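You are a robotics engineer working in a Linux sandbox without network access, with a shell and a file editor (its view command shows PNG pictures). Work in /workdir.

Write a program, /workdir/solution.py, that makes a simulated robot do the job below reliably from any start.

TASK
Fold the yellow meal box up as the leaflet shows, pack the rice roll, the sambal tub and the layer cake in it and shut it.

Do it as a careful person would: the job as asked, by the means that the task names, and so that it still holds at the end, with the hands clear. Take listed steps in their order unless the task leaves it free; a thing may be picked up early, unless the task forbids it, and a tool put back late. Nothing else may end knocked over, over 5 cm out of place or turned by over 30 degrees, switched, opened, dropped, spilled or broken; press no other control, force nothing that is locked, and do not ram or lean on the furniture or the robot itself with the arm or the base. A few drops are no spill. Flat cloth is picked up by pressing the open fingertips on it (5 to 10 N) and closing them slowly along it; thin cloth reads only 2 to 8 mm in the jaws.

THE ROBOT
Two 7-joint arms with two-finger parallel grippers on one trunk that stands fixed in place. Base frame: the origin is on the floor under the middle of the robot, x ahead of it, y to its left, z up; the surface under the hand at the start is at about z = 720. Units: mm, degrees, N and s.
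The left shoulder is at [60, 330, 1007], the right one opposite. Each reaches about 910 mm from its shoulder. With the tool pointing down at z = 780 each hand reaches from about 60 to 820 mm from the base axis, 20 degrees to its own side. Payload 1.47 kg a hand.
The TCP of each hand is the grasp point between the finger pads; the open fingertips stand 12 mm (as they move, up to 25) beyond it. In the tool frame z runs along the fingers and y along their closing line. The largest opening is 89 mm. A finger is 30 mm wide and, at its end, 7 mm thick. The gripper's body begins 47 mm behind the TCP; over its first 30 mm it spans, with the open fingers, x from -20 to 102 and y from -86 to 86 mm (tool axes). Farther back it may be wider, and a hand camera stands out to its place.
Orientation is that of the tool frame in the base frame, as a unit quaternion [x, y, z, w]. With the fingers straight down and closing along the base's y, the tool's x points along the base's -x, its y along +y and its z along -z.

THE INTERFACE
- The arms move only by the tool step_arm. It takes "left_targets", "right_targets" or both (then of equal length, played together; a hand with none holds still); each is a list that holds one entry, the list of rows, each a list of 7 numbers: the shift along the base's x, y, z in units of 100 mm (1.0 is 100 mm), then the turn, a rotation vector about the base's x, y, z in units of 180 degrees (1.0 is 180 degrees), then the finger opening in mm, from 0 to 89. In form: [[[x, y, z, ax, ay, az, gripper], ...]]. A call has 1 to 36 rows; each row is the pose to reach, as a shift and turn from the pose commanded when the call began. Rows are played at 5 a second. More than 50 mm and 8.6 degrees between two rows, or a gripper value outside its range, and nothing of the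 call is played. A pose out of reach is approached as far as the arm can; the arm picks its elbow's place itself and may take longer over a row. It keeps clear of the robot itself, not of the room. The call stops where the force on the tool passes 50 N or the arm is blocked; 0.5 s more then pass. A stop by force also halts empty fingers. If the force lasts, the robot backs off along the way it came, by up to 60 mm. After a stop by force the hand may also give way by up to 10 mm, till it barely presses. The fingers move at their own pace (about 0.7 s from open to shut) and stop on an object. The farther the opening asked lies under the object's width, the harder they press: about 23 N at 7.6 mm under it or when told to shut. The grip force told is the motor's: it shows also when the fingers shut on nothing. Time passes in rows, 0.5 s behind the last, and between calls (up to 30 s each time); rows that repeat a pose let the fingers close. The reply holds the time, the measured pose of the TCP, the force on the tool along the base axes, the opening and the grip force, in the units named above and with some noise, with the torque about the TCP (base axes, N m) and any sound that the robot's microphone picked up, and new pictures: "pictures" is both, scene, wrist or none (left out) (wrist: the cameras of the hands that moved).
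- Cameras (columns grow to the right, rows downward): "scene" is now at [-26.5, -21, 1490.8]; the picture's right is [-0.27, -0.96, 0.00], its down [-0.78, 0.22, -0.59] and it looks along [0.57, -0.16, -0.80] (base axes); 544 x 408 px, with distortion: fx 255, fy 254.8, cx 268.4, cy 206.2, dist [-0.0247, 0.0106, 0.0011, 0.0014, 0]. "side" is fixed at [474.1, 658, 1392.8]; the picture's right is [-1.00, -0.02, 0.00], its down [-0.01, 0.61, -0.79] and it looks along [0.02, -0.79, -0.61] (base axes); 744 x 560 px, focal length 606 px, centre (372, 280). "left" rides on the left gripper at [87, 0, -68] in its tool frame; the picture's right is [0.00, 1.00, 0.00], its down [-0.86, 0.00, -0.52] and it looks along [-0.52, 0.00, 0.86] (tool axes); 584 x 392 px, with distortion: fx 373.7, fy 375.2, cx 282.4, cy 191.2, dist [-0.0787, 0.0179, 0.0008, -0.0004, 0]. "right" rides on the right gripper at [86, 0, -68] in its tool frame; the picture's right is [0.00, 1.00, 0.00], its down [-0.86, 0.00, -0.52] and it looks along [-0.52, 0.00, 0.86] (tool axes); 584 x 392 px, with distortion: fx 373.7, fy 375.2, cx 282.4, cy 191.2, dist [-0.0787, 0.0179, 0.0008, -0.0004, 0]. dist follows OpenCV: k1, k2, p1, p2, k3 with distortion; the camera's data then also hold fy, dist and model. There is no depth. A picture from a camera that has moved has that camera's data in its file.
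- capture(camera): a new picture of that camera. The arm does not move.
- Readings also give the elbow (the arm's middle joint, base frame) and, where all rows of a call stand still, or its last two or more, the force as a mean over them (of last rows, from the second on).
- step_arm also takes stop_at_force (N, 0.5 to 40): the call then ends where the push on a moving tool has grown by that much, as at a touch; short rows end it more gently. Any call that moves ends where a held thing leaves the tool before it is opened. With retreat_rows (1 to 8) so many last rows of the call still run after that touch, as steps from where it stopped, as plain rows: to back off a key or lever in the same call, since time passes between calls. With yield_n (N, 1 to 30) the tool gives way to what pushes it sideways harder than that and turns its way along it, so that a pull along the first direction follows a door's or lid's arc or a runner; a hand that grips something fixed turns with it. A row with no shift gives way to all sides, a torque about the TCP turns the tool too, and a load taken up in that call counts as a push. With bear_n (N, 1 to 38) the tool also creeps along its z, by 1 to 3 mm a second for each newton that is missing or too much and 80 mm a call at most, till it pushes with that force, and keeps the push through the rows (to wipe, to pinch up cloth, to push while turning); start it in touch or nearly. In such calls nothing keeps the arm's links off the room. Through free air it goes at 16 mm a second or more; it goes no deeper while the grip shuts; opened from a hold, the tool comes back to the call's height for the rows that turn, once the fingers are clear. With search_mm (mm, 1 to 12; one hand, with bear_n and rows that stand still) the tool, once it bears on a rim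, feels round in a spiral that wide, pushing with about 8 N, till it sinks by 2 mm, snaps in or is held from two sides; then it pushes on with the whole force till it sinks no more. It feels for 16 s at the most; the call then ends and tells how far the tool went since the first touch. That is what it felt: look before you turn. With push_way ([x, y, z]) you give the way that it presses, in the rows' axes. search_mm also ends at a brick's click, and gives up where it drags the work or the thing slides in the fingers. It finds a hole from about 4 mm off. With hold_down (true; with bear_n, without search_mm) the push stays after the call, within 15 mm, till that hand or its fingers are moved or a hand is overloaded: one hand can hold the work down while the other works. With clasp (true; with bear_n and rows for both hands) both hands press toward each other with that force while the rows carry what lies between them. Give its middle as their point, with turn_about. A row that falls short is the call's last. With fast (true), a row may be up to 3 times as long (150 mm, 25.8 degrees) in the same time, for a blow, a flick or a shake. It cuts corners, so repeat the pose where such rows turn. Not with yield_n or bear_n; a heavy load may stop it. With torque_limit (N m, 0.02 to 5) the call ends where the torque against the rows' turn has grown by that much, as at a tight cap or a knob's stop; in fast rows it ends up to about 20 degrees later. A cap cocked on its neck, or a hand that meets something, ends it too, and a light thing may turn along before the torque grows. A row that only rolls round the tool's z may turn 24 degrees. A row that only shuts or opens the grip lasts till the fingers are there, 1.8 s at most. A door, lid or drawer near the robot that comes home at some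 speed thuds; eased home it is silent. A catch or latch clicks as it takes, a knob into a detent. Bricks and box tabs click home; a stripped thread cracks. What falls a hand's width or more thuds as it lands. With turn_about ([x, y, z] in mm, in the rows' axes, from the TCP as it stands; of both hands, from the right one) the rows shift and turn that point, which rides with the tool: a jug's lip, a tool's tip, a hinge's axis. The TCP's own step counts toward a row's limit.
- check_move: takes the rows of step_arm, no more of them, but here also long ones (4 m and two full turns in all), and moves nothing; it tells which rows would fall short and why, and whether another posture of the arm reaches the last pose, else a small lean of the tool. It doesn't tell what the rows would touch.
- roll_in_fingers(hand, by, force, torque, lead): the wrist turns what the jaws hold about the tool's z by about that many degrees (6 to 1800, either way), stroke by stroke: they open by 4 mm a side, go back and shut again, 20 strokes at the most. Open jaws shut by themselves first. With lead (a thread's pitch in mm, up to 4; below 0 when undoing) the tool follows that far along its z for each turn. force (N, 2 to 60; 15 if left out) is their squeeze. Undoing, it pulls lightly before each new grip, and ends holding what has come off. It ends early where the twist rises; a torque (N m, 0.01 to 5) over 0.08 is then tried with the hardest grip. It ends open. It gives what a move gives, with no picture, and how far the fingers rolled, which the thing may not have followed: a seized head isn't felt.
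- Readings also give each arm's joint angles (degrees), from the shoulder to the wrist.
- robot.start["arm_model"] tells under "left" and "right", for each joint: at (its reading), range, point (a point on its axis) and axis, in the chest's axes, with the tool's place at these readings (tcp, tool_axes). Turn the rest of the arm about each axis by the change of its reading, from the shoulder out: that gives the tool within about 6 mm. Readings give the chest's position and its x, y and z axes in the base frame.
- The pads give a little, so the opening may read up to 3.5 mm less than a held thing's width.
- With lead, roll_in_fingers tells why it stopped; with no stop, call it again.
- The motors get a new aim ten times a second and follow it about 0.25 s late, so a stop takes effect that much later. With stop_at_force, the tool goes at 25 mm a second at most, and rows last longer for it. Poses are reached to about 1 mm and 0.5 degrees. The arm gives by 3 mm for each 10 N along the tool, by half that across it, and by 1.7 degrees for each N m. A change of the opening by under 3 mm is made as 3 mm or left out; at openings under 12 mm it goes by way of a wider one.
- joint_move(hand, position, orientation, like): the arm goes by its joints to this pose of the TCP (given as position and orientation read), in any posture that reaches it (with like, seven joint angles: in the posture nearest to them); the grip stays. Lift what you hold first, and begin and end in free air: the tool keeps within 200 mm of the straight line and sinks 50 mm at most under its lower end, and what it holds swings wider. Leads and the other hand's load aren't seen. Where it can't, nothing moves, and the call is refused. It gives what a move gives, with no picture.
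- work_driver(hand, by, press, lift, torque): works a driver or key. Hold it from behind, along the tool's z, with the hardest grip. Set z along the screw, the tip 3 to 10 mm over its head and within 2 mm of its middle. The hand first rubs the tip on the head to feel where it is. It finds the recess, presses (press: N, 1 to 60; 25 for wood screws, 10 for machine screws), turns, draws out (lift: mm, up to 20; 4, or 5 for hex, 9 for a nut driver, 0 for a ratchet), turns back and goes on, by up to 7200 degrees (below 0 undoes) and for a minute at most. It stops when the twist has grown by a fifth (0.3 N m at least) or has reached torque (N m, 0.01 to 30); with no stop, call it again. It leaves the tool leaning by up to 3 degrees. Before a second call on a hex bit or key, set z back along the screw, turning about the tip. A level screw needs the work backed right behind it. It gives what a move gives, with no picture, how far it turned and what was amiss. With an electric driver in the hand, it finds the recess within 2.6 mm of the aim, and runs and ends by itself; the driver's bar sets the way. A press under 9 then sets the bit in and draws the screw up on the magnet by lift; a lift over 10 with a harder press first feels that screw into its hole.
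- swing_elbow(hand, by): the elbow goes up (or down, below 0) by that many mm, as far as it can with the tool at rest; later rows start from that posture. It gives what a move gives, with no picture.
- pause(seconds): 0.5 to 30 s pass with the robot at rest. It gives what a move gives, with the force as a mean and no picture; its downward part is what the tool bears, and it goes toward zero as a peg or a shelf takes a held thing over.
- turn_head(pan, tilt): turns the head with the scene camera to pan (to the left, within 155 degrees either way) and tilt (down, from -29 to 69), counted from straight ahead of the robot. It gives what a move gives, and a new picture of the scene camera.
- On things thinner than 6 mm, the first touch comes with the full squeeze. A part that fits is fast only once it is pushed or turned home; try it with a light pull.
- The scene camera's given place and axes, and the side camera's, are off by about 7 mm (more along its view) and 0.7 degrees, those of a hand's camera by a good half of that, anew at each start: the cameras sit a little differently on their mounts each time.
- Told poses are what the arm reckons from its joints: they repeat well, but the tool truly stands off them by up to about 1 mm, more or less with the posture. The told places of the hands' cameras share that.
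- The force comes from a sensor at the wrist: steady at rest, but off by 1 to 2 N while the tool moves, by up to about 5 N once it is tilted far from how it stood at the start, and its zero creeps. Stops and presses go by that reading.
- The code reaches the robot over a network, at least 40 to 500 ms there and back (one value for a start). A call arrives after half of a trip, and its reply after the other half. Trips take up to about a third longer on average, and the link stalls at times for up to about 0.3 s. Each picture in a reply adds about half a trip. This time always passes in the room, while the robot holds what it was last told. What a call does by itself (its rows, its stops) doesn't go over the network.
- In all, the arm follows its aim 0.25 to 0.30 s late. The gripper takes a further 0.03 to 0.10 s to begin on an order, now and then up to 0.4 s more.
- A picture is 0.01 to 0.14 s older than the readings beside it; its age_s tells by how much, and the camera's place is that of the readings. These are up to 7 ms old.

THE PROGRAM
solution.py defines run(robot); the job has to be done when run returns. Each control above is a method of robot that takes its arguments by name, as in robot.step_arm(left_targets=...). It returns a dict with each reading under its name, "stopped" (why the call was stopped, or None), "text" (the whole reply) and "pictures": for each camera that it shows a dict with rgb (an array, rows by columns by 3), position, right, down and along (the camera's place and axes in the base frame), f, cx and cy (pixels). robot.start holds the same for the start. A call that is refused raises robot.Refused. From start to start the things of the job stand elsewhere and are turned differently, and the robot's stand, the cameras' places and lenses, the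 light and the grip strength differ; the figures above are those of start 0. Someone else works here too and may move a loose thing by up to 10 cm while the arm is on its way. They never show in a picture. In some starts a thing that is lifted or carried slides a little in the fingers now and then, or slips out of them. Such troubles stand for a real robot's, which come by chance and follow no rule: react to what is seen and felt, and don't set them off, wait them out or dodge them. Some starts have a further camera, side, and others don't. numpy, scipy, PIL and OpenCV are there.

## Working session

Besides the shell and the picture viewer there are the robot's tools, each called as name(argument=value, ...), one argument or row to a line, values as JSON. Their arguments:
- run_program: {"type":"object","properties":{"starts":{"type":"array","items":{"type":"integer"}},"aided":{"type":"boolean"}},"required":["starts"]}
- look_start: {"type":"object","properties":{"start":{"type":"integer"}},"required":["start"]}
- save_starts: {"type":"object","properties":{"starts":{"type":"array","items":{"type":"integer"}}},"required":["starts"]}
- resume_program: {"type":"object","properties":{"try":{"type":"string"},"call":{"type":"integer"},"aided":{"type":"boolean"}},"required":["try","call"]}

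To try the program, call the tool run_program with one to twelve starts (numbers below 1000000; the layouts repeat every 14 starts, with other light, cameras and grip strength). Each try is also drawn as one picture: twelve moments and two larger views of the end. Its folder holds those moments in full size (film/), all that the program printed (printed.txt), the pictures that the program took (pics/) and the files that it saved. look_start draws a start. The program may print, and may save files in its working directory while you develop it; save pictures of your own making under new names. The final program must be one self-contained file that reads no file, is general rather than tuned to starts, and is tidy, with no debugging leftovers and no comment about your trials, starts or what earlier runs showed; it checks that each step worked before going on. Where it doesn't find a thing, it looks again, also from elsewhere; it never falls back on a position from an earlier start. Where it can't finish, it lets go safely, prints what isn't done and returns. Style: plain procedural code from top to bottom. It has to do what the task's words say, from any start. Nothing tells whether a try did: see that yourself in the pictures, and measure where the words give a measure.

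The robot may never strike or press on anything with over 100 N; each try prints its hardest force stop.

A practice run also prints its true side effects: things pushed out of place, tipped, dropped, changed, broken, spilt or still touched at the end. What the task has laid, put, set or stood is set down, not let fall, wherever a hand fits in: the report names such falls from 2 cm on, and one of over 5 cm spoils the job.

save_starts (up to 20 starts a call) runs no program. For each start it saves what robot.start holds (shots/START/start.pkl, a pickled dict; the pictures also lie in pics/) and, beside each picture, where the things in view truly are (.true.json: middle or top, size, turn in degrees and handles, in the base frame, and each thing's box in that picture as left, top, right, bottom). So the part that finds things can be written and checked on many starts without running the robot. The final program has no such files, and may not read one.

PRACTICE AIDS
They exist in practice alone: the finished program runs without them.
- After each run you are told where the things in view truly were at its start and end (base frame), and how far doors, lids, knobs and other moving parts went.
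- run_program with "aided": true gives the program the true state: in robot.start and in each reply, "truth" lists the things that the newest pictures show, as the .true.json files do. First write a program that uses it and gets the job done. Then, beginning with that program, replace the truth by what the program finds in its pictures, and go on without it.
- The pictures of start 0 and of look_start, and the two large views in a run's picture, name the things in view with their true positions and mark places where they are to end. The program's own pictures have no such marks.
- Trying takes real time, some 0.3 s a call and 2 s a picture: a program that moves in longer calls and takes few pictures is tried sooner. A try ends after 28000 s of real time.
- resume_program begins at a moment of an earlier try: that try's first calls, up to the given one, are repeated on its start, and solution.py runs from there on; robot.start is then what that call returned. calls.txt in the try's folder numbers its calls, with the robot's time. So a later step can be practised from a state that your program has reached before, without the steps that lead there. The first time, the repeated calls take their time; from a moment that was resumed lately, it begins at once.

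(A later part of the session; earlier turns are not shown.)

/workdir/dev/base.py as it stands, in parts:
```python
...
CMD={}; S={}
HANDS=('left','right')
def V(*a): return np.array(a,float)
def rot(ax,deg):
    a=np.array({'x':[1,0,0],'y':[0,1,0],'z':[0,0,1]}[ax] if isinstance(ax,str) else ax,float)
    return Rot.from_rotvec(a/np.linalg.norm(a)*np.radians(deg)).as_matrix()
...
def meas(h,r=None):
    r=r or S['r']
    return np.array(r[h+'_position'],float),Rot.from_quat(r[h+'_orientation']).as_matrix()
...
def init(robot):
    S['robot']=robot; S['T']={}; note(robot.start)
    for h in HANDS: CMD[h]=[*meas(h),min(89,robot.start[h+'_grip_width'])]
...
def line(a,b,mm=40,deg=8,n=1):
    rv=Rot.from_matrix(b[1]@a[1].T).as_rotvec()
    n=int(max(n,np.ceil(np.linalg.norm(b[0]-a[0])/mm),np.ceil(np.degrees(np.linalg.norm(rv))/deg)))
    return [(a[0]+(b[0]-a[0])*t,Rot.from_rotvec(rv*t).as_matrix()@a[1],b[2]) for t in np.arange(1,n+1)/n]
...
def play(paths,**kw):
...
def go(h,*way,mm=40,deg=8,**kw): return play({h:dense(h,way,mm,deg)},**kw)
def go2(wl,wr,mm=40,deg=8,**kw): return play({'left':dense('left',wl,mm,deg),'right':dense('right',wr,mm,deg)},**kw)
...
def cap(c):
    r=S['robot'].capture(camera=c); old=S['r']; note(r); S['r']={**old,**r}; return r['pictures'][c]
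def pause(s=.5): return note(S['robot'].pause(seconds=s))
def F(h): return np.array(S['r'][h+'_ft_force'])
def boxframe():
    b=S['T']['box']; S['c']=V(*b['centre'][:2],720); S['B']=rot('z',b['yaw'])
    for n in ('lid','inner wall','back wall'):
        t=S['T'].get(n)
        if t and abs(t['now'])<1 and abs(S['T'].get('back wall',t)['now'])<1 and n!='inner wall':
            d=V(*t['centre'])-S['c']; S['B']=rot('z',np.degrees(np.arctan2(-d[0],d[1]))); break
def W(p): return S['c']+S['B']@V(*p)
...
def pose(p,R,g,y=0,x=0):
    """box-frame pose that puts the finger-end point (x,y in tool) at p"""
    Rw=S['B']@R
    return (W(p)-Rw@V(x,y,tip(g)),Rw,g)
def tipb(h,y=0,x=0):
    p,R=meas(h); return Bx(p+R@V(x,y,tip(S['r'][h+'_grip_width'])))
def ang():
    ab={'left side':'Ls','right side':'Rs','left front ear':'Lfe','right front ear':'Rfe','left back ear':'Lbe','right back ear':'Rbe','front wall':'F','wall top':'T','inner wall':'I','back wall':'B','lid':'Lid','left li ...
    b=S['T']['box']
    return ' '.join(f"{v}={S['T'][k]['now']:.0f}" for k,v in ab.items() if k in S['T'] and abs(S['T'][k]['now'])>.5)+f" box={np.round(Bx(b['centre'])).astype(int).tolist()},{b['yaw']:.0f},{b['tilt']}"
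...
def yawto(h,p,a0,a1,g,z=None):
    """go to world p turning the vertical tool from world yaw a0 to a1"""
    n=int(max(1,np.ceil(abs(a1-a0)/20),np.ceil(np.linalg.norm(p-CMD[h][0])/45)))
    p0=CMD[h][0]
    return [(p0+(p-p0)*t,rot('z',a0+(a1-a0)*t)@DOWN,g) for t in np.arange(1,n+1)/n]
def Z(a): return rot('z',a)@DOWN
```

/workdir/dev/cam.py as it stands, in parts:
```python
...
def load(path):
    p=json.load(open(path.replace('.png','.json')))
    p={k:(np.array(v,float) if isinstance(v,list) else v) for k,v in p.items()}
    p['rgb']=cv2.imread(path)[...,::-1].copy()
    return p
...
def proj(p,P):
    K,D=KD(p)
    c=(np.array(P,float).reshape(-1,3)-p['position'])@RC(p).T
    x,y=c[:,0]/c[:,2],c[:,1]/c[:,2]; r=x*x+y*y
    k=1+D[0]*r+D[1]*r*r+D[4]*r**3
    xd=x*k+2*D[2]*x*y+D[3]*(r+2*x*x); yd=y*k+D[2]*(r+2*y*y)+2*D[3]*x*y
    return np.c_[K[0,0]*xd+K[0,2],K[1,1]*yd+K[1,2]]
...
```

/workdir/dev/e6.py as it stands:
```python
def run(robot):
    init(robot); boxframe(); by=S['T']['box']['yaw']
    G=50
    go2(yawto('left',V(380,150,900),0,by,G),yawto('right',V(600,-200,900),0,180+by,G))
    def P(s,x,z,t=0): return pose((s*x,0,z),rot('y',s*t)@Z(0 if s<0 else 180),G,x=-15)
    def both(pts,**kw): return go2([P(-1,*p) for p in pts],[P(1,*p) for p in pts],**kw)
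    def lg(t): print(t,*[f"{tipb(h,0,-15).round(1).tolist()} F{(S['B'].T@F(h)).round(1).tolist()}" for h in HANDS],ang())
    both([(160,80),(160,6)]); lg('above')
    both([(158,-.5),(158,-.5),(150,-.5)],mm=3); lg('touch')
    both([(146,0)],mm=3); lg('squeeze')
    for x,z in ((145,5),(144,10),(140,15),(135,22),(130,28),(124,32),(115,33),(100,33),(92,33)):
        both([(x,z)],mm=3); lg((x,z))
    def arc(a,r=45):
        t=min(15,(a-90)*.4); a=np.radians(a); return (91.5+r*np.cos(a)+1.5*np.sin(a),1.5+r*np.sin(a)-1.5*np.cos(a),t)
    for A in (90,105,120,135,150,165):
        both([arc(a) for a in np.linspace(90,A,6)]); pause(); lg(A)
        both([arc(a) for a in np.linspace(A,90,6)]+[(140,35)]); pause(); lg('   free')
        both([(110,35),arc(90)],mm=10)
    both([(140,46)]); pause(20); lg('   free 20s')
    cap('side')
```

run_program(
  starts=[3],
  aided=true,
)

```text
start 3: the program crashed; ended at 10 s after 2 calls; force stops 0; side effects: none; picture: runs/020_start3/film.png
truly, at the start (base frame, mm): yellow meal box middle [544.0, -16.0, 721.0], turned 5.0 degrees; rice roll middle [539.0, -304.0, 738.0], turned 25.0 degrees; yellow meal box inside top [544.0, -14.0, 723.0], turned 5.0 degrees; sambal tub middle [571.0, -372.0, 738.0], turned 25.0 degrees; layer cake middle [603.0, -440.0, 738.0], turned 25.0 degrees; yellow meal box left side middle [424.0, -26.0, 721.0], turned to -0.0 degrees (shut 90.0, open 0.0); yellow meal box back wall middle [535.0, 89.0, 721.0], turned to -0.0 degrees (shut 90.0, open 0.0); yellow meal box front wall middle [553.0, -122.0, 721.0], turned to -0.0 degrees (shut 90.0, open 0.0); yellow meal box left back ear middle [416.0, 76.0, 721.0], turned to 0.0 degrees (shut 90.0, open 0.0); yellow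 meal box left front ear middle [433.0, -129.0, 721.0], turned to -0.0 degrees (shut 90.0, open 0.0); yellow meal box wall top middle [556.0, -154.0, 721.0], turned to -0.0 degrees (shut 90.0, open 0.0); yellow meal box right side middle [665.0, -6.0, 721.0], turned to -0.0 degrees (shut 90.0, open 0.0); yellow meal box inner wall middle [559.0, -186.0, 721.0], turned to -0.0 degrees (shut 90.0, open 0.0); yellow meal box right back ear middle [656.0, 96.0, 721.0], turned to 0.0 degrees (shut 90.0, open 0.0); yellow meal box right front ear middle [673.0, -108.0, 721.0], turned to -0.0 degrees (shut 90.0, open 0.0); yellow meal box lid middle [527.0, 189.0, 721.0], turned to 0.0 degrees (shut 90.0, open 0.0)
truly, at the end (base frame, mm): yellow meal box middle [544.0, -16.0, 721.0], turned 5.0 degrees; rice roll middle [539.0, -304.0, 738.0], turned 25.0 degrees; yellow meal box inside top [544.0, -14.0, 723.0], turned 5.0 degrees; sambal tub middle [571.0, -372.0, 738.0], turned 25.0 degrees; layer cake middle [603.0, -440.0, 738.0], turned 25.0 degrees; yellow meal box left side middle [424.0, -26.0, 721.0], turned to -0.0 degrees (shut 90.0, open 0.0); yellow meal box right side middle [665.0, -6.0, 721.0], turned to -0.0 degrees (shut 90.0, open 0.0); yellow meal box left back ear middle [416.0, 76.0, 721.0], turned to 0.0 degrees (shut 90.0, open 0.0); yellow meal box left front ear middle [433.0, -129.0, 721.0], turned to -0.0 degrees (shut 90.0, open 0.0); yellow meal box right front ear middle [673.0, -108.0, 721.0], turned to -0.0 degrees (shut 90.0, open 0.0); yellow meal box right back ear middle [656.0, 96.0, 721.0], turned to 0.0 degrees (shut 90.0, open 0.0); yellow meal box back wall middle [535.0, 89.0, 721.0], turned to -0.0 degrees (shut 90.0, open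 0.0); yellow meal box front wall middle [553.0, -122.0, 721.0], turned to -0.0 degrees (shut 90.0, open 0.0); yellow meal box left lid wing middle [418.0, 183.0, 721.0], turned to 0.0 degrees (shut 90.0, open 0.0); yellow meal box wall top middle [556.0, -154.0, 721.0], turned to -0.0 degrees (shut 90.0, open 0.0); meal box leaflet middle [874.0, -185.0, 853.0], turned -104.0 degrees
truly, parts that move: yellow meal box left side turns from 90 (shut) to 0 (open) degrees: -0 at the start, -0 to -0 on the way, -0 at the end; yellow meal box back wall turns from 90 (shut) to 0 (open) degrees: -0 at the start, -0 to -0 on the way, -0 at the end; yellow meal box front wall turns from 90 (shut) to 0 (open) degrees: -0 at the start, -0 to -0 on the way, -0 at the end; yellow meal box left back ear turns from 90 (shut) to 0 (open) degrees: 0 at the start, 0 to 0 on the way, 0 at the end; yellow meal box left front ear turns from 90 (shut) to 0 (open) degrees: -0 at the start, -0 to -0 on the way, -0 at the end; yellow meal box wall top turns from 90 (shut) to 0 (open) degrees: -0 at the start, -0 to -0 on the way, -0 at the end; yellow meal box right side turns from 90 (shut) to 0 (open) degrees: -0 at the start, -0 to -0 on the way, -0 at the end; yellow meal box inner wall turns from 90 (shut) to 0 (open) degrees: -0 at the start, -0 to -0 on the way, -0 at the end
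Traceback (most recent call last):
  File "solution.py", line 91, in run
    both([(160,80),(160,6)]); lg('above')
    ~~~~^^^^^^^^^^^^^^^^^^^^
  File "solution.py", line 89, in both
    def both(pts,**kw): return go2([P(-1,*p) for p in pts],[P(1,*p) for p in pts],**kw)
                               ~~~^^^^^^^^^^^^^^^^^^^^^^^^^^^^^^^^^^^^^^^^^^^^^^^^^^^^^
  File "solution.py", line 48, in go2
    def go2(wl,wr,mm=40,deg=8,**kw): return play({'left':dense('left',wl,mm,deg),'right':dense('right',wr,mm,deg)},**kw)
                                            ~~~~^^^^^^^^^^^^^^^^^^^^^^^^^^^^^^^^^^^^^^^^^^^^^^^^^^^^^^^^^^^^^^^^^^^^^^^^
  File "solution.py", line 43, in play
    if short or (r['stopped'] and 'stop_at_force' not in kw): raise RuntimeError(('!!',r['stopped'],[l for l in r['text'].split('\n') if 'reach' in l]))
                                                              ^^^^^^^^^^^^^^^^^^^^^^^^^^^^^^^^^^^^^^^^^^^^^^^^^^^^^^^^^^^^^^^^^^^^^^^^^^^^^^^^^^^^^^^^^^
RuntimeError: ('!!', None, ['right hand out of reach, approached as far as the arm can: row 7 (row 7: the arm is stretched; short by 18.0 mm and 0.0 degrees)'])
```

```bash
cd /workdir && cat > dev/lay.py <<'E'
import json,glob,numpy as np,cv2,sys
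sys.path.insert(0,'dev'); from cam import *
ims=[]
for s in range(14):
    T={}
    for f in glob.glob(f'shots/{s}/pics/*.true.json'):
        for t in json.load(open(f))['things']: T[t['name']]=t
    print(s,[(k[:12],[int(x) for x in T[k]['centre'][:2]],T[k].get('yaw')) for k in T if k in('yellow meal box','serving tray','rice roll','layer cake','meal box leaflet')],[k for k in T if 'meal box' not in k and k not in('serving tray','rice roll','layer cake','sambal tub')], 'side' if glob.glob(f'shots/{s}/pics/*side.png') else '')
    p=load(f'shots/{s}/pics/000_scene.png')
    xs,ys=np.meshgrid(np.arange(1100,150,-3),np.arange(550,-800,-3),indexing='ij')
    uv=proj(p,np.c_[xs.ravel(),ys.ravel(),np.full(xs.size,721)]).reshape(*xs.shape,2).astype('f4')
    im=cv2.remap(p['rgb'][...,::-1],uv[...,0],uv[...,1],1)
    for x in (300,500,700): cv2.line(im,(0,(1100-x)//3),(450,(1100-x)//3),(255,255,0),1)
    for y in (300,0,-300): cv2.line(im,((550-y)//3,0),((550-y)//3,320),(255,255,0),1)
    cv2.putText(im,str(s),(5,20),0,.7,(0,0,255),2); ims.append(im)
ims+=[ims[0]*0]*2
cv2.imwrite('pics/lay.png',np.vstack([np.hstack(ims[i:i+4]) for i in range(0,16,4)]))
E
python3 dev/lay.py
```

```text
0 [('yellow meal ', [520, -91], -9.0), ('rice roll', [460, -404], 74.0), ('layer cake', [605, -445], 74.0), ('serving tray', [532, -424], 74.0)] [] side
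1 [('yellow meal ', [575, 7], -26.0), ('rice roll', [437, -418], 179.0), ('layer cake', [439, -268], 179.0), ('serving tray', [438, -343], 179.0)] [] side
2 [('yellow meal ', [517, -142], -12.0), ('rice roll', [458, -441], 91.0), ('layer cake', [607, -437], 91.0), ('serving tray', [533, -439], 91.0)] [] side
3 [('yellow meal ', [544, -16], 5.0), ('rice roll', [539, -304], 25.0), ('layer cake', [603, -440], 25.0)] [] side
4 [('yellow meal ', [480, -26], -78.0), ('rice roll', [630, -341], -54.0), ('layer cake', [510, -430], -54.0)] [] side
5 [('yellow meal ', [601, 39], -6.0), ('rice roll', [670, -350], -116.0), ('layer cake', [535, -284], -116.0), ('serving tray', [603, -317], -116.0)] [] side
6 [('yellow meal ', [622, -18], -11.0), ('rice roll', [495, -417], 139.0), ('layer cake', [594, -304], 139.0), ('serving tray', [544, -361], 139.0)] [] side
7 [('yellow meal ', [483, -101], 15.0), ('rice roll', [452, -549], 146.0), ('layer cake', [537, -425], 146.0), ('serving tray', [495, -487], 146.0)] [] side
8 [('yellow meal ', [483, -181], 38.0), ('rice roll', [411, -526], 99.0), ('layer cake', [559, -501], 99.0), ('serving tray', [485, -513], 99.0)] [] side
9 [('yellow meal ', [620, 27], -22.0), ('rice roll', [662, -292], -7.0), ('layer cake', [644, -441], -7.0), ('serving tray', [653, -366], -7.0)] [] side
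10 [('yellow meal ', [584, -13], -7.0), ('rice roll', [645, -272], 3.0), ('layer cake', [654, -422], 3.0), ('serving tray', [650, -347], 3.0)] [] side
11 [('yellow meal ', [642, -92], 33.0), ('rice roll', [668, -381], -80.0), ('layer cake', [521, -408], -80.0), ('serving tray', [594, -395], -80.0)] [] side
12 [('yellow meal ', [522, -188], 8.0), ('rice roll', [475, -584], 100.0), ('layer cake', [623, -557], 100.0)] [] side
13 [('yellow meal ', [466, -213], 12.0), ('rice roll', [574, -623], -95.0), ('layer cake', [424, -610], -95.0)] [] side
```

View /workdir/pics/lay.png

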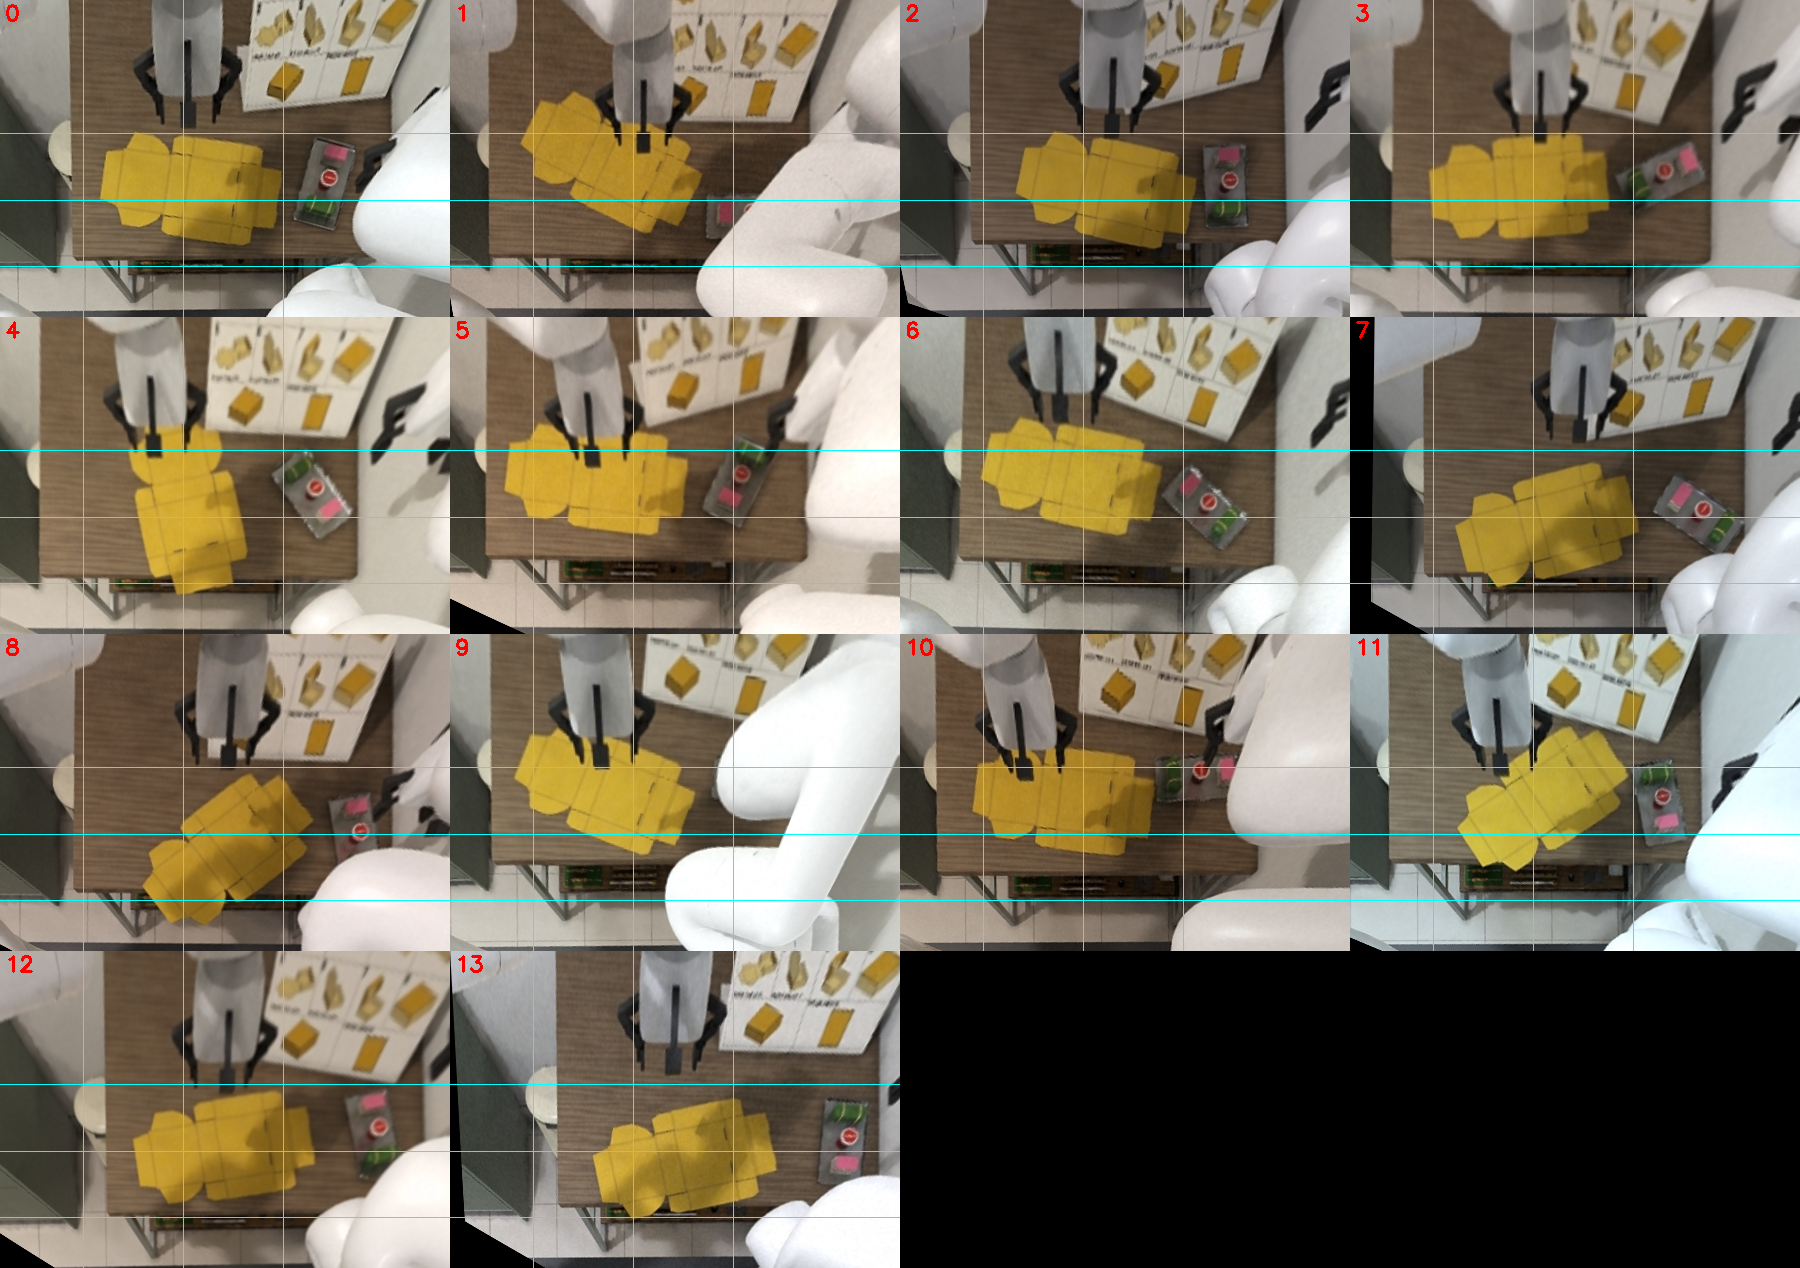

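```bash
cd /workdir && cat >> dev/base.py <<'E'
def yawof(h): 
    R=CMD[h][1]; return np.degrees(np.arctan2(-R[1,0],-R[0,0]))
def drag(c1,a1):
    """two-hand drag of the flat blank to centre c1, yaw a1; leaves left at yaw a1+90, right a1+270 (cameras outward)"""
    boxframe(); c0=S['c'].copy(); a0=np.degrees(np.arctan2(S['B'][1,0],S['B'][0,0]))
    pts={'left':(0,190),'right':(0,-90)}; yaw={'left':90,'right':90}
    go2(yawto('left',W((0,190,200)),0,a0+90,0),yawto('right',W((0,-140,200)),0,a0+90,0))
    def at(z): return {h:pose((*pts[h],z),Z(yaw[h]),0) for h in HANDS}
    a=at(12); go2([a['left']],[a['right']])
    a=at(-2); go2([a['left']]*2,[a['right']]*2,mm=5); print('press',F('left'),F('right'))
    P={h:[] for h in HANDS}; n=int(max(np.linalg.norm(V(*c1,720)-c0)/15,abs(a1-a0)/4))+2
    for t in np.linspace(0,1,n):
        S['c']=c0+(V(*c1,720)-c0)*t; S['B']=rot('z',a0+(a1-a0)*t)
        for h,p in at(-2).items(): P[h].append(p)
    play(P); print('dragged',F('left'),F('right'))
    a=at(150); go2([a['left']],[a['right']],pictures='scene'); boxframe(); print(S['c'],np.degrees(np.arctan2(S['B'][1,0],S['B'][0,0])))
E
python3 - <<'E'
s=open('/workdir/dev/e6.py').read()
s=s.replace("init(robot); boxframe(); by=S['T']['box']['yaw']","init(robot); drag((510,30),-20); by=-20")
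s=s.replace("go2(yawto('left',V(380,150,900),0,by,G),yawto('right',V(600,-200,900),0,180+by,G))","go2(yawto('left',V(380,150,900),by+90,by,G),yawto('right',V(620,-100,900),by+90,180+by,G))")
open('/workdir/dev/e6.py','w').write(s)
E
cat dev/base.py dev/e6.py > solution.py
```

```text
(no output)
```

run_program(
  starts=[3],
  aided=true,
)

```text
start 3: the program ran to its end; ended at 114 s after 51 calls; force stops 0; side effects: none; picture: runs/021_start3/film.png
truly, at the start (base frame, mm): yellow meal box middle [544.0, -16.0, 721.0], turned 5.0 degrees; rice roll middle [539.0, -304.0, 738.0], turned 25.0 degrees; yellow meal box inside top [544.0, -14.0, 723.0], turned 5.0 degrees; sambal tub middle [571.0, -372.0, 738.0], turned 25.0 degrees; layer cake middle [603.0, -440.0, 738.0], turned 25.0 degrees; yellow meal box left side middle [424.0, -26.0, 721.0], turned to -0.0 degrees (shut 90.0, open 0.0); yellow meal box back wall middle [535.0, 89.0, 721.0], turned to -0.0 degrees (shut 90.0, open 0.0); yellow meal box front wall middle [553.0, -122.0, 721.0], turned to -0.0 degrees (shut 90.0, open 0.0); yellow meal box left back ear middle [416.0, 76.0, 721.0], turned to 0.0 degrees (shut 90.0, open 0.0); yellow meal box left front ear middle [433.0, -129.0, 721.0], turned to -0.0 degrees (shut 90.0, open 0.0); yellow meal box wall top middle [556.0, -154.0, 721.0], turned to -0.0 degrees (shut 90.0, open 0.0); yellow meal box right side middle [665.0, -6.0, 721.0], turned to -0.0 degrees (shut 90.0, open 0.0); yellow meal box inner wall middle [559.0, -186.0, 721.0], turned to -0.0 degrees (shut 90.0, open 0.0); yellow meal box right back ear middle [656.0, 96.0, 721.0], turned to 0.0 degrees (shut 90.0, open 0.0); yellow meal box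 right front ear middle [673.0, -108.0, 721.0], turned to -0.0 degrees (shut 90.0, open 0.0); yellow meal box lid middle [527.0, 189.0, 721.0], turned to 0.0 degrees (shut 90.0, open 0.0)
truly, at the end (base frame, mm): yellow meal box middle [525.0, 19.0, 722.0], turned -12.0 degrees; rice roll middle [539.0, -304.0, 738.0], turned 25.0 degrees; yellow meal box inside top [525.0, 20.0, 723.0], turned -12.0 degrees; sambal tub middle [571.0, -372.0, 738.0], turned 25.0 degrees; yellow meal box left side middle [407.0, 45.0, 725.0], turned to 7.0 degrees (shut 90.0, open 0.0); yellow meal box right side middle [641.0, -7.0, 729.0], turned to 15.6 degrees (shut 90.0, open 0.0); yellow meal box right back ear middle [663.0, 93.0, 729.0], turned to 0.0 degrees (shut 90.0, open 0.0); yellow meal box left front ear middle [385.0, -55.0, 725.0], turned to 0.0 degrees (shut 90.0, open 0.0); yellow meal box left back ear middle [429.0, 145.0, 725.0], turned to 0.0 degrees (shut 90.0, open 0.0); yellow meal box right front ear middle [619.0, -107.0, 729.0], turned to 0.0 degrees (shut 90.0, open 0.0); yellow meal box front wall middle [502.0, -84.0, 722.0], turned to 0.2 degrees (shut 90.0, open 0.0); yellow meal box back wall middle [548.0, 122.0, 722.0], turned to -0.0 degrees (shut 90.0, open 0.0); yellow meal box wall top middle [495.0, -116.0, 722.0], turned to 0.1 degrees (shut 90.0, open 0.0); yellow meal box right lid wing middle [677.0, 200.0, 722.0], turned to 0.1 degrees (shut 90.0, open 0.0); yellow meal box left lid wing middle [463.0, 247.0, 722.0], turned to 0.0 degrees (shut 90.0, open 0.0); yellow meal box inner wall middle [488.0, -147.0, 722.0], turned to 0.0 degrees (shut 90.0, open 0.0)
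truly, parts that move: yellow meal box left side turns from 90 (shut) to 0 (open) degrees: -0 at the start, -0 to 23.2 on the way, 7 at the end; yellow meal box back wall turns from 90 (shut) to 0 (open) degrees: -0 at the start, -1.4 to -0 on the way, -0 at the end; yellow meal box front wall turns from 90 (shut) to 0 (open) degrees: -0 at the start, -0 to 0.4 on the way, 0.2 at the end; yellow meal box left back ear turns from 90 (shut) to 0 (open) degrees: 0 at the start, 0 to 0 on the way, 0 at the end; yellow meal box left front ear turns from 90 (shut) to 0 (open) degrees: -0 at the start, -0 to -0 on the way, 0 at the end; yellow meal box wall top turns from 90 (shut) to 0 (open) degrees: -0 at the start, -0 to 0.1 on the way, 0.1 at the end; yellow meal box right side turns from 90 (shut) to 0 (open) degrees: -0 at the start, -0 to 34.4 on the way, 15.6 at the end; yellow meal box inner wall turns from 90 (shut) to 0 (open) degrees: -0 at the start, -0 to -0 on the way, 0 at the end
] F[7.0, -0.2, -0.4] B=-1 box=[0, -1, 4],-11,0
(144, 10) [-150.2, -0.3, 7.1] F[-8.2, -0.2, -0.3] [149.1, -1.9, 10.3] F[8.5, -0.0, -0.5] Ls=1 B=-1 box=[-1, -1, 9],-11,0
(140, 15) [-149.7, 0.3, 10.4] F[-12.7, -0.4, -0.4] [149.3, -3.5, 16.7] F[13.4, 0.5, -0.2] Ls=4 Rs=3 B=-1 box=[-1, -1, 11],-12,1
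(135, 22) [-145.7, 0.1, 17.3] F[-15.1, -0.6, 0.6] [146.1, -4.0, 25.6] F[14.5, -0.1, 2.0] Ls=17 Rs=24 box=[1, -2, 1],-12,0
(130, 28) [-141.9, -0.3, 23.6] F[-18.5, 0.6, 3.7] [142.4, -3.8, 35.0] F[15.2, -0.0, 5.7] Ls=23 Rs=34 box=[2, -2, 1],-12,0
(124, 32) [-124.9, -0.4, 32.0] F[0.3, -0.1, 0.0] [123.1, 1.5, 31.5] F[0.1, -0.3, 0.0] Ls=7 Rs=16 box=[-5, -1, 2],-12,0
(115, 33) [-115.5, 0.2, 32.8] F[0.2, -0.1, -0.1] [115.3, 0.0, 32.6] F[-0.0, -0.3, -0.1] Ls=7 Rs=16 box=[-5, -1, 2],-12,0
(100, 33) [-100.8, 0.1, 33.1] F[0.1, 0.1, 0.3] [100.5, 0.7, 33.0] F[0.3, -0.3, -0.1] Ls=7 Rs=16 box=[-5, -1, 2],-12,0
(92, 33) [-91.8, -0.2, 33.2] F[0.4, 0.2, 0.2] [92.6, 0.7, 32.8] F[0.1, -0.2, 0.1] Ls=7 Rs=16 box=[-5, -1, 2],-12,0
90 [-93.2, -0.3, 46.7] F[0.5, 0.1, 0.0] [92.5, 0.4, 46.3] F[0.2, -0.1, -0.1] Ls=7 Rs=16 box=[-5, -1, 2],-12,0
   free [-140.2, 0.2, 35.5] F[0.3, 0.2, 0.5] [140.1, 0.5, 35.2] F[0.1, 0.0, -0.1] Ls=7 Rs=16 box=[-5, -1, 2],-12,0
105 [-81.6, -0.2, 45.8] F[0.3, -0.6, 0.0] [81.7, 0.8, 45.5] F[0.2, -0.1, 0.0] Ls=7 Rs=16 box=[-5, -1, 2],-12,0
   free [-139.7, 0.2, 35.1] F[0.3, -0.0, 0.3] [140.1, 0.3, 35.3] F[0.0, -0.2, -0.1] Ls=7 Rs=16 box=[-5, -1, 2],-12,0
120 [-70.2, -0.1, 41.4] F[0.3, 0.2, 0.1] [70.4, 1.0, 41.0] F[0.2, -0.3, -0.2] Ls=7 Rs=16 box=[-5, -1, 2],-12,0
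   free [-140.1, -0.3, 34.9] F[0.2, 0.0, 0.2] [140.3, 0.6, 35.2] F[0.0, -0.2, -0.2] Ls=7 Rs=16 box=[-5, -1, 2],-12,0
135 [-60.9, -0.5, 34.6] F[0.6, 0.2, 0.0] [61.0, 1.0, 34.4] F[0.3, -0.5, -0.2] Ls=7 Rs=16 box=[-5, -1, 2],-12,0
   free [-140.0, -0.3, 34.7] F[0.8, 0.2, 0.0] [140.0, 0.5, 35.1] F[0.0, -0.2, -0.2] Ls=7 Rs=16 box=[-5, -1, 2],-12,0
150 [-53.7, -0.2, 25.9] F[0.5, 0.2, 0.1] [52.9, 0.6, 25.7] F[0.5, -0.4, -0.2] Ls=7 Rs=16 box=[-5, -1, 2],-12,0
   free [-140.0, -0.3, 34.9] F[0.3, 0.3, 0.2] [139.9, 0.8, 35.3] F[0.0, -0.2, -0.2] Ls=7 Rs=16 box=[-5, -1, 2],-12,0
165 [-48.5, -0.5, 14.7] F[0.5, 0.1, 0.3] [48.4, 0.7, 14.6] F[0.3, -0.5, -0.3] Ls=7 Rs=16 box=[-5, -1, 2],-12,0
   free [-139.8, 0.3, 35.1] F[0.5, -0.0, 0.2] [140.1, 0.6, 35.1] F[0.0, -0.2, -0.2] Ls=7 Rs=16 box=[-5, -1, 2],-12,0
   free 20s [-140.0, -0.1, 45.6] F[0.3, -0.1, 0.3] [140.4, 0.6, 46.2] F[0.3, -0.1, -0.1] Ls=7 Rs=16 box=[-5, -1, 2],-12,0
```

```bash
cd /workdir && head -12 runs/021_start3/printed.txt
```

```text
press [-4.1  1.8  9.5] [-4.8 -3.2 12.7]
dragged [-4.1 -2.  10.4] [ 3.3 -2.6  9.7]
[530.  19. 720.] -10.875058247994117
above [-160.1, -0.1, 5.9] F[0.9, 0.1, 0.4] [160.7, 0.1, 6.1] F[-0.3, 0.1, -0.5]  box=[0, 0, 2],-11,0
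touch [-150.6, -0.0, -0.1] F[-1.5, 0.1, 3.4] [151.1, -0.3, 1.7] F[2.0, -0.0, 3.1]  box=[0, 0, 2],-11,0
squeeze [-149.3, 0.1, 0.0] F[-7.0, 0.9, 5.1] [150.2, -0.0, 1.7] F[6.6, 0.8, 1.5]  box=[0, 0, 2],-11,0
(145, 5) [-149.6, -0.1, 2.2] F[-6.4, -0.1, 0.1] [150.2, -1.7, 5.7] F[7.0, -0.2, -0.4] B=-1 box=[0, -1, 4],-11,0
(144, 10) [-150.2, -0.3, 7.1] F[-8.2, -0.2, -0.3] [149.1, -1.9, 10.3] F[8.5, -0.0, -0.5] Ls=1 B=-1 box=[-1, -1, 9],-11,0
(140, 15) [-149.7, 0.3, 10.4] F[-12.7, -0.4, -0.4] [149.3, -3.5, 16.7] F[13.4, 0.5, -0.2] Ls=4 Rs=3 B=-1 box=[-1, -1, 11],-12,1
(135, 22) [-145.7, 0.1, 17.3] F[-15.1, -0.6, 0.6] [146.1, -4.0, 25.6] F[14.5, -0.1, 2.0] Ls=17 Rs=24 box=[1, -2, 1],-12,0
(130, 28) [-141.9, -0.3, 23.6] F[-18.5, 0.6, 3.7] [142.4, -3.8, 35.0] F[15.2, -0.0, 5.7] Ls=23 Rs=34 box=[2, -2, 1],-12,0
(124, 32) [-124.9, -0.4, 32.0] F[0.3, -0.1, 0.0] [123.1, 1.5, 31.5] F[0.1, -0.3, 0.0] Ls=7 Rs=16 box=[-5, -1, 2],-12,0
```

```bash
cd /workdir && cat > dev/e6.py <<'E'
def run(robot):
    init(robot); drag((500,30),-20); by=-20
    G=50
    go2(yawto('left',V(380,150,900),by+90,by,G),yawto('right',V(620,-100,900),by+90,180+by,G))
    def P(s,x,z,t=0): return pose((s*x,0,z),rot('y',s*t)@Z(0 if s<0 else 180),G,x=-15)
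    def both(pts,**kw): return go2([P(-1,*p) for p in pts],[P(1,*p) for p in pts],**kw)
    def lg(t,f=1): print(t,*[f"{tipb(h,0,-15).round(1)[[0,2]].tolist()} F{(S['B'].T@F(h)).round(1)[[0,2]].tolist()}" for h in HANDS if f],ang().split('box')[0])
    both([(160,80),(160,6)])
    both([(158,-.5),(158,-.5),(150,-.5),(146,0),(145,5),(144,10),(140,14),(135,18),(131,22)],mm=3); lg('first')
    both([(140,16),(148,12),(158,10),(158,1)],mm=3); lg('rest')
    for x,z in ((146,1),(140,6),(133,14),(126,20),(118,24),(108,27),(100,30),(92,33)):
        both([(x,z)],mm=3); lg((x,z))
    def arc(a,r=45):
        t=min(15,(a-90)*.4); a=np.radians(a); return (91.5+r*np.cos(a)+1.5*np.sin(a),1.5+r*np.sin(a)-1.5*np.cos(a),t)
    for A in (90,105,120,135,150,165):
        both([arc(a) for a in np.linspace(90,A,6)]); pause(); lg(A)
        both([arc(a) for a in np.linspace(A,90,6)]+[(110,25),(145,20)]); pause(); lg('   free',0)
        both([(110,25),arc(90)],mm=10)
    both([(145,20)]); pause(20); lg('   free 20s')
    cap('side')
E
cat dev/base.py dev/e6.py > solution.py
```

```text
(no output)
```

run_program(
  starts=[3],
  aided=true,
)

```text
start 3: the program ran to its end; ended at 121 s after 50 calls; force stops 0; side effects: none; picture: runs/022_start3/film.png
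truly, at the start (base frame, mm): yellow meal box middle [544.0, -16.0, 721.0], turned 5.0 degrees; rice roll middle [539.0, -304.0, 738.0], turned 25.0 degrees; yellow meal box inside top [544.0, -14.0, 723.0], turned 5.0 degrees; sambal tub middle [571.0, -372.0, 738.0], turned 25.0 degrees; layer cake middle [603.0, -440.0, 738.0], turned 25.0 degrees; yellow meal box left side middle [424.0, -26.0, 721.0], turned to -0.0 degrees (shut 90.0, open 0.0); yellow meal box back wall middle [535.0, 89.0, 721.0], turned to -0.0 degrees (shut 90.0, open 0.0); yellow meal box front wall middle [553.0, -122.0, 721.0], turned to -0.0 degrees (shut 90.0, open 0.0); yellow meal box left back ear middle [416.0, 76.0, 721.0], turned to 0.0 degrees (shut 90.0, open 0.0); yellow meal box left front ear middle [433.0, -129.0, 721.0], turned to -0.0 degrees (shut 90.0, open 0.0); yellow meal box wall top middle [556.0, -154.0, 721.0], turned to -0.0 degrees (shut 90.0, open 0.0); yellow meal box right side middle [665.0, -6.0, 721.0], turned to -0.0 degrees (shut 90.0, open 0.0); yellow meal box inner wall middle [559.0, -186.0, 721.0], turned to -0.0 degrees (shut 90.0, open 0.0); yellow meal box right back ear middle [656.0, 96.0, 721.0], turned to 0.0 degrees (shut 90.0, open 0.0); yellow meal box right front ear middle [673.0, -108.0, 721.0], turned to -0.0 degrees (shut 90.0, open 0.0); yellow meal box lid middle [527.0, 189.0, 721.0], turned to 0.0 degrees (shut 90.0, open 0.0)
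truly, at the end (base frame, mm): yellow meal box middle [478.0, 30.0, 722.0], turned -11.0 degrees; rice roll middle [539.0, -304.0, 738.0], turned 25.0 degrees; yellow meal box inside top [479.0, 32.0, 723.0], turned -11.0 degrees; yellow meal box left side middle [360.0, 53.0, 722.0], turned to 1.7 degrees (shut 90.0, open 0.0); yellow meal box left front ear middle [341.0, -48.0, 722.0], turned to -0.1 degrees (shut 90.0, open 0.0); yellow meal box right side middle [576.0, 12.0, 750.0], turned to 74.5 degrees (shut 90.0, open 0.0); yellow meal box left back ear middle [379.0, 154.0, 722.0], turned to -0.1 degrees (shut 90.0, open 0.0); yellow meal box right front ear middle [557.0, -89.0, 749.0], turned to -1.3 degrees (shut 90.0, open 0.0); yellow meal box right back ear middle [596.0, 112.0, 749.0], turned to -1.3 degrees (shut 90.0, open 0.0); yellow meal box front wall middle [458.0, -74.0, 722.0], turned to -0.0 degrees (shut 90.0, open 0.0); yellow meal box back wall middle [498.0, 134.0, 722.0], turned to -0.0 degrees (shut 90.0, open 0.0); yellow meal box wall top middle [452.0, -106.0, 721.0], turned to 0.0 degrees (shut 90.0, open 0.0); yellow meal box inner wall middle [446.0, -137.0, 722.0], turned to -0.0 degrees (shut 90.0, open 0.0); yellow meal box left lid wing middle [410.0, 256.0, 722.0], turned to 0.0 degrees (shut 90.0, open 0.0); yellow meal box right lid wing middle [625.0, 216.0, 722.0], turned to 1.4 degrees (shut 90.0, open 0.0); yellow meal box lid middle [517.0, 233.0, 721.0], turned to 0.0 degrees (shut 90.0, open 0.0)
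truly, parts that move: yellow meal box left side turns from 90 (shut) to 0 (open) degrees: -0 at the start, -0 to 16.6 on the way, 1.7 at the end; yellow meal box back wall turns from 90 (shut) to 0 (open) degrees: -0 at the start, -0 to 0.5 on the way, -0 at the end; yellow meal box front wall turns from 90 (shut) to 0 (open) degrees: -0 at the start, -0 to 0.3 on the way, -0 at the end; yellow meal box left back ear turns from 90 (shut) to 0 (open) degrees: 0 at the start, -0.1 to 0 on the way, -0.1 at the end; yellow meal box left front ear turns from 90 (shut) to 0 (open) degrees: -0 at the start, -0.1 to -0 on the way, -0.1 at the end; yellow meal box wall top turns from 90 (shut) to 0 (open) degrees: -0 at the start, -0 to -0 on the way, 0 at the end; yellow meal box right side turns from 90 (shut) to 0 (open) degrees: -0 at the start, -0 to 137.6 on the way, 74.5 at the end; yellow meal box inner wall turns from 90 (shut) to 0 (open) degrees: -0 at the start, -0 to -0 on the way, -0 at the end
press [-4.1  1.8  9.5] [-4.8 -3.2 12.7]
dragged [-3.1 -1.1  9.8] [ 3.4 -2.6  9.5]
[527.  17. 720.] -9.462322208025617
first [-145.3, 16.7] F[-20.9, 2.4] [144.3, 30.4] F[18.0, 5.7] Ls=17 Rs=30 
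rest [-158.1, 1.3] F[0.5, 0.2] [157.8, 1.7] F[-0.2, 1.3] Ls=3 Rs=11 
(146, 1) [-149.9, 0.0] F[-5.6, 1.1] [149.0, 1.9] F[5.0, 0.6] Ls=3 Rs=11 
(140, 6) [-148.7, 2.5] F[-12.6, 0.6] [147.8, 9.7] F[12.4, 1.7] Ls=5 Rs=19 
(133, 14) [-145.3, 8.7] F[-18.3, 1.3] [144.6, 21.7] F[16.2, 5.4] Ls=11 Rs=32 
(126, 20) [-128.6, 18.8] F[-3.6, -0.7] [127.8, 21.6] F[3.4, 2.0] Ls=11 Rs=78 Rw=1 
(118, 24) [-120.9, 22.3] F[-4.3, -0.5] [120.3, 24.0] F[4.4, 0.2] Ls=10 Rs=94 Rw=1 
(108, 27) [-111.4, 25.5] F[-4.9, -0.4] [111.1, 27.9] F[4.9, 0.7] Ls=9 Rs=133 Rw=1 
(100, 30) [-106.0, 26.6] F[-8.2, -0.4] [105.4, 32.5] F[8.0, 2.4] Ls=16 Rs=138 Rfe=-3 Rbe=-3 Rw=1 
(92, 33) [-92.3, 33.3] F[0.1, 0.2] [92.2, 33.9] F[1.1, 2.1] Ls=2 Rs=132 Rfe=-1 Rbe=-1 Rw=1 
90 [-93.5, 46.1] F[0.6, 0.0] [93.6, 46.5] F[0.0, -0.3] Ls=2 Rs=83 Rfe=-1 Rbe=-1 Rw=1 
   free Ls=2 Rs=75 Rfe=-1 Rbe=-1 Rw=1 
105 [-80.9, 45.7] F[0.3, 0.2] [81.1, 45.8] F[0.2, -0.2] Ls=2 Rs=74 Rfe=-1 Rbe=-1 Rw=1 
   free Ls=2 Rs=74 Rfe=-1 Rbe=-1 Rw=1 
120 [-69.9, 41.6] F[0.4, -0.1] [70.2, 41.2] F[0.2, -0.3] Ls=2 Rs=75 Rfe=-1 Rbe=-1 Rw=1 
   free Ls=2 Rs=75 Rfe=-1 Rbe=-1 Rw=1 
135 [-60.6, 34.4] F[0.4, 0.0] [60.6, 34.6] F[0.2, -0.3] Ls=2 Rs=75 Rfe=-1 Rbe=-1 Rw=1 
   free Ls=2 Rs=75 Rfe=-1 Rbe=-1 Rw=1 
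150 [-52.8, 24.9] F[0.3, 0.0] [53.1, 25.7] F[0.2, -0.3] Ls=2 Rs=75 Rfe=-1 Rbe=-1 Rw=1 
   free Ls=2 Rs=75 Rfe=-1 Rbe=-1 Rw=1 
165 [-48.3, 14.2] F[0.2, 0.0] [48.4, 15.1] F[0.6, -0.4] Ls=2 Rs=75 Rfe=-1 Rbe=-1 Rw=1 
   free Ls=2 Rs=74 Rfe=-1 Rbe=-1 Rw=1 
   free 20s [-144.7, 20.1] F[0.6, 0.2] [145.4, 19.9] F[0.2, -0.1] Ls=2 Rs=74 Rfe=-1 Rbe=-1 Rw=1
```

```bash
cd /workdir
cat > dev/e5.py <<'E'
def run(robot):
    init(robot); S['c']=V(0,0,720); S['B']=np.eye(3); D=[]
    def rec(h):
        r=S['r']; p,R=meas(h)
        D.append(dict(h=h,q=r[h+'_joint angles'],cmd=CMD[h][0].tolist(),Rc=CMD[h][1].tolist(),p=p.tolist(),R=R.tolist(),f=r[h+'_ft_force'],t=r[h+'_torque']))
        json.dump(D,open('comp.json','w'))
    def probe(h,x,y,R):
        go(h,pose((x,y,60),R,0)); go(h,pose((x,y,14),R,0)); pause(); rec(h)
        u=V(60-x,(330 if h=='left' else -330)-y,0); u/=np.linalg.norm(u); w=np.cross([0,0,1],u)
        for a,b,z in ((2,0,-6),(5,0,-14),(9,0,-14),(5,5,-14),(5,-5,-14),(1,0,-14)):
            go(h,*[pose(V(x,y,z)+a*u+b*w,R,0)]*4,mm=5); rec(h)
        go(h,pose((x,y,60),R,0))
    go2(yawto('left',V(450,250,900),0,90,0),yawto('right',V(400,-420,950),0,90,0))
    for x,y,R in ((370,280,Z(90)),(720,200,Z(90)),(400,0,rot('x',-25)@Z(90)),(560,20,Z(0))): probe('left',x,y,R)
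    go('left',pose((450,400,150),Z(90),0))
    go('right',pose((420,-250,150),Z(180),0))
    for x,y,R in ((370,-220,Z(180)),(700,-200,Z(180)),(400,60,rot('x',25)@Z(180)),(600,0,Z(90))): probe('right',x,y,R)
E
cat dev/base.py dev/e5.py > solution.py; python3 -c "
import pickle;s=pickle.load(open('/workdir/shots/3/start.pkl','rb'));print(s['arm_model']);print([k for k in s])"
```

```text
{'left': {'at': [23.92, 17.63, 16.72, 96.67, -5.45, 66.51, -137.92], 'range': [[-175.0, 175.0], [-116.0, 118.0], [-175.0, 175.0], [-3.0, 181.0], [-175.0, 175.0], [-95.0, 178.0], [-175.0, 175.0]], 'point': [[60.0, 330.0, 0.0], [60.0, 330.0, 0.0], [141.1, 294.0, 279.2], [178.8, 260.8, 264.0], [439.7, 35.1, 198.2], [439.7, 35.1, 198.2], [496.1, -15.8, 101.1]], 'axis': [[0.0, 0.0, -1.0], [0.4055, 0.9141, 0.0], [-0.2769, 0.1228, -0.953], [0.639, 0.7642, -0.0872], [-0.6806, 0.6146, 0.3988], [0.6702, 0.7422, 0.0], [0.0002, -0.0001, 1.0]], 'slides': [False, False, False, False, False, False, False], 'tcp': [496.0, -15.8, -48.7], 'tool_axes': [[-1.0, 0.0, 0.0002], [0.0, 1.0, 0.0001], [-0.0002, 0.0001, -1.0]]}, 'right': {'at': [-58.05, -36.48, 36.74, 126.45, 20.82, 84.45, 150.82], 'range': [[-175.0, 175.0], [-116.0, 118.0], [-175.0, 175.0], [-3.0, 181.0], [-175.0, 175.0], [-95.0, 178.0], [-175.0, 175.0]], 'point': [[60.0, -330.0, 0.0], [60.0, -330.0, 0.0], [-32.2, -182.2, 235.6], [12.4, -194.3, 260.6], [329.6, -339.5, 300.3], [329.6, -339.5, 300.3], [396.1, -376.7, 203.4]], 'axis': [[0.0, 0.0, 1.0], [0.8485, 0.5292, 0.0], [-0.3146, 0.5044, 0.8041], [0.4253, 0.8322, -0.3556], [0.8695, -0.4848, -0.0946], [0.4868, 0.8735, -0.0019], [0.001, -0.0027, -1.0]], 'slides': [False, False, False, False, False, False, False], 'tcp': [396.3, -377.2, 53.6], 'tool_axes': [[-1.0, -0.0008, -0.001], [-0.0008, 1.0, -0.0027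], [0.001, -0.0027, -1.0]]}}
['stopped', 'text', 'time_s', 'left_position', 'left_orientation', 'left_ft_force', 'left_torque', 'left_grip_width', 'left_grip_force', 'left_joint angles', 'left_elbow', 'right_position', 'right_orientation', 'right_ft_force', 'right_torque', 'right_grip_width', 'right_grip_force', 'right_joint angles', 'right_elbow', 'chest position', 'chest axes', 'head pan, tilt', 'pictures', 'arm_model']
```

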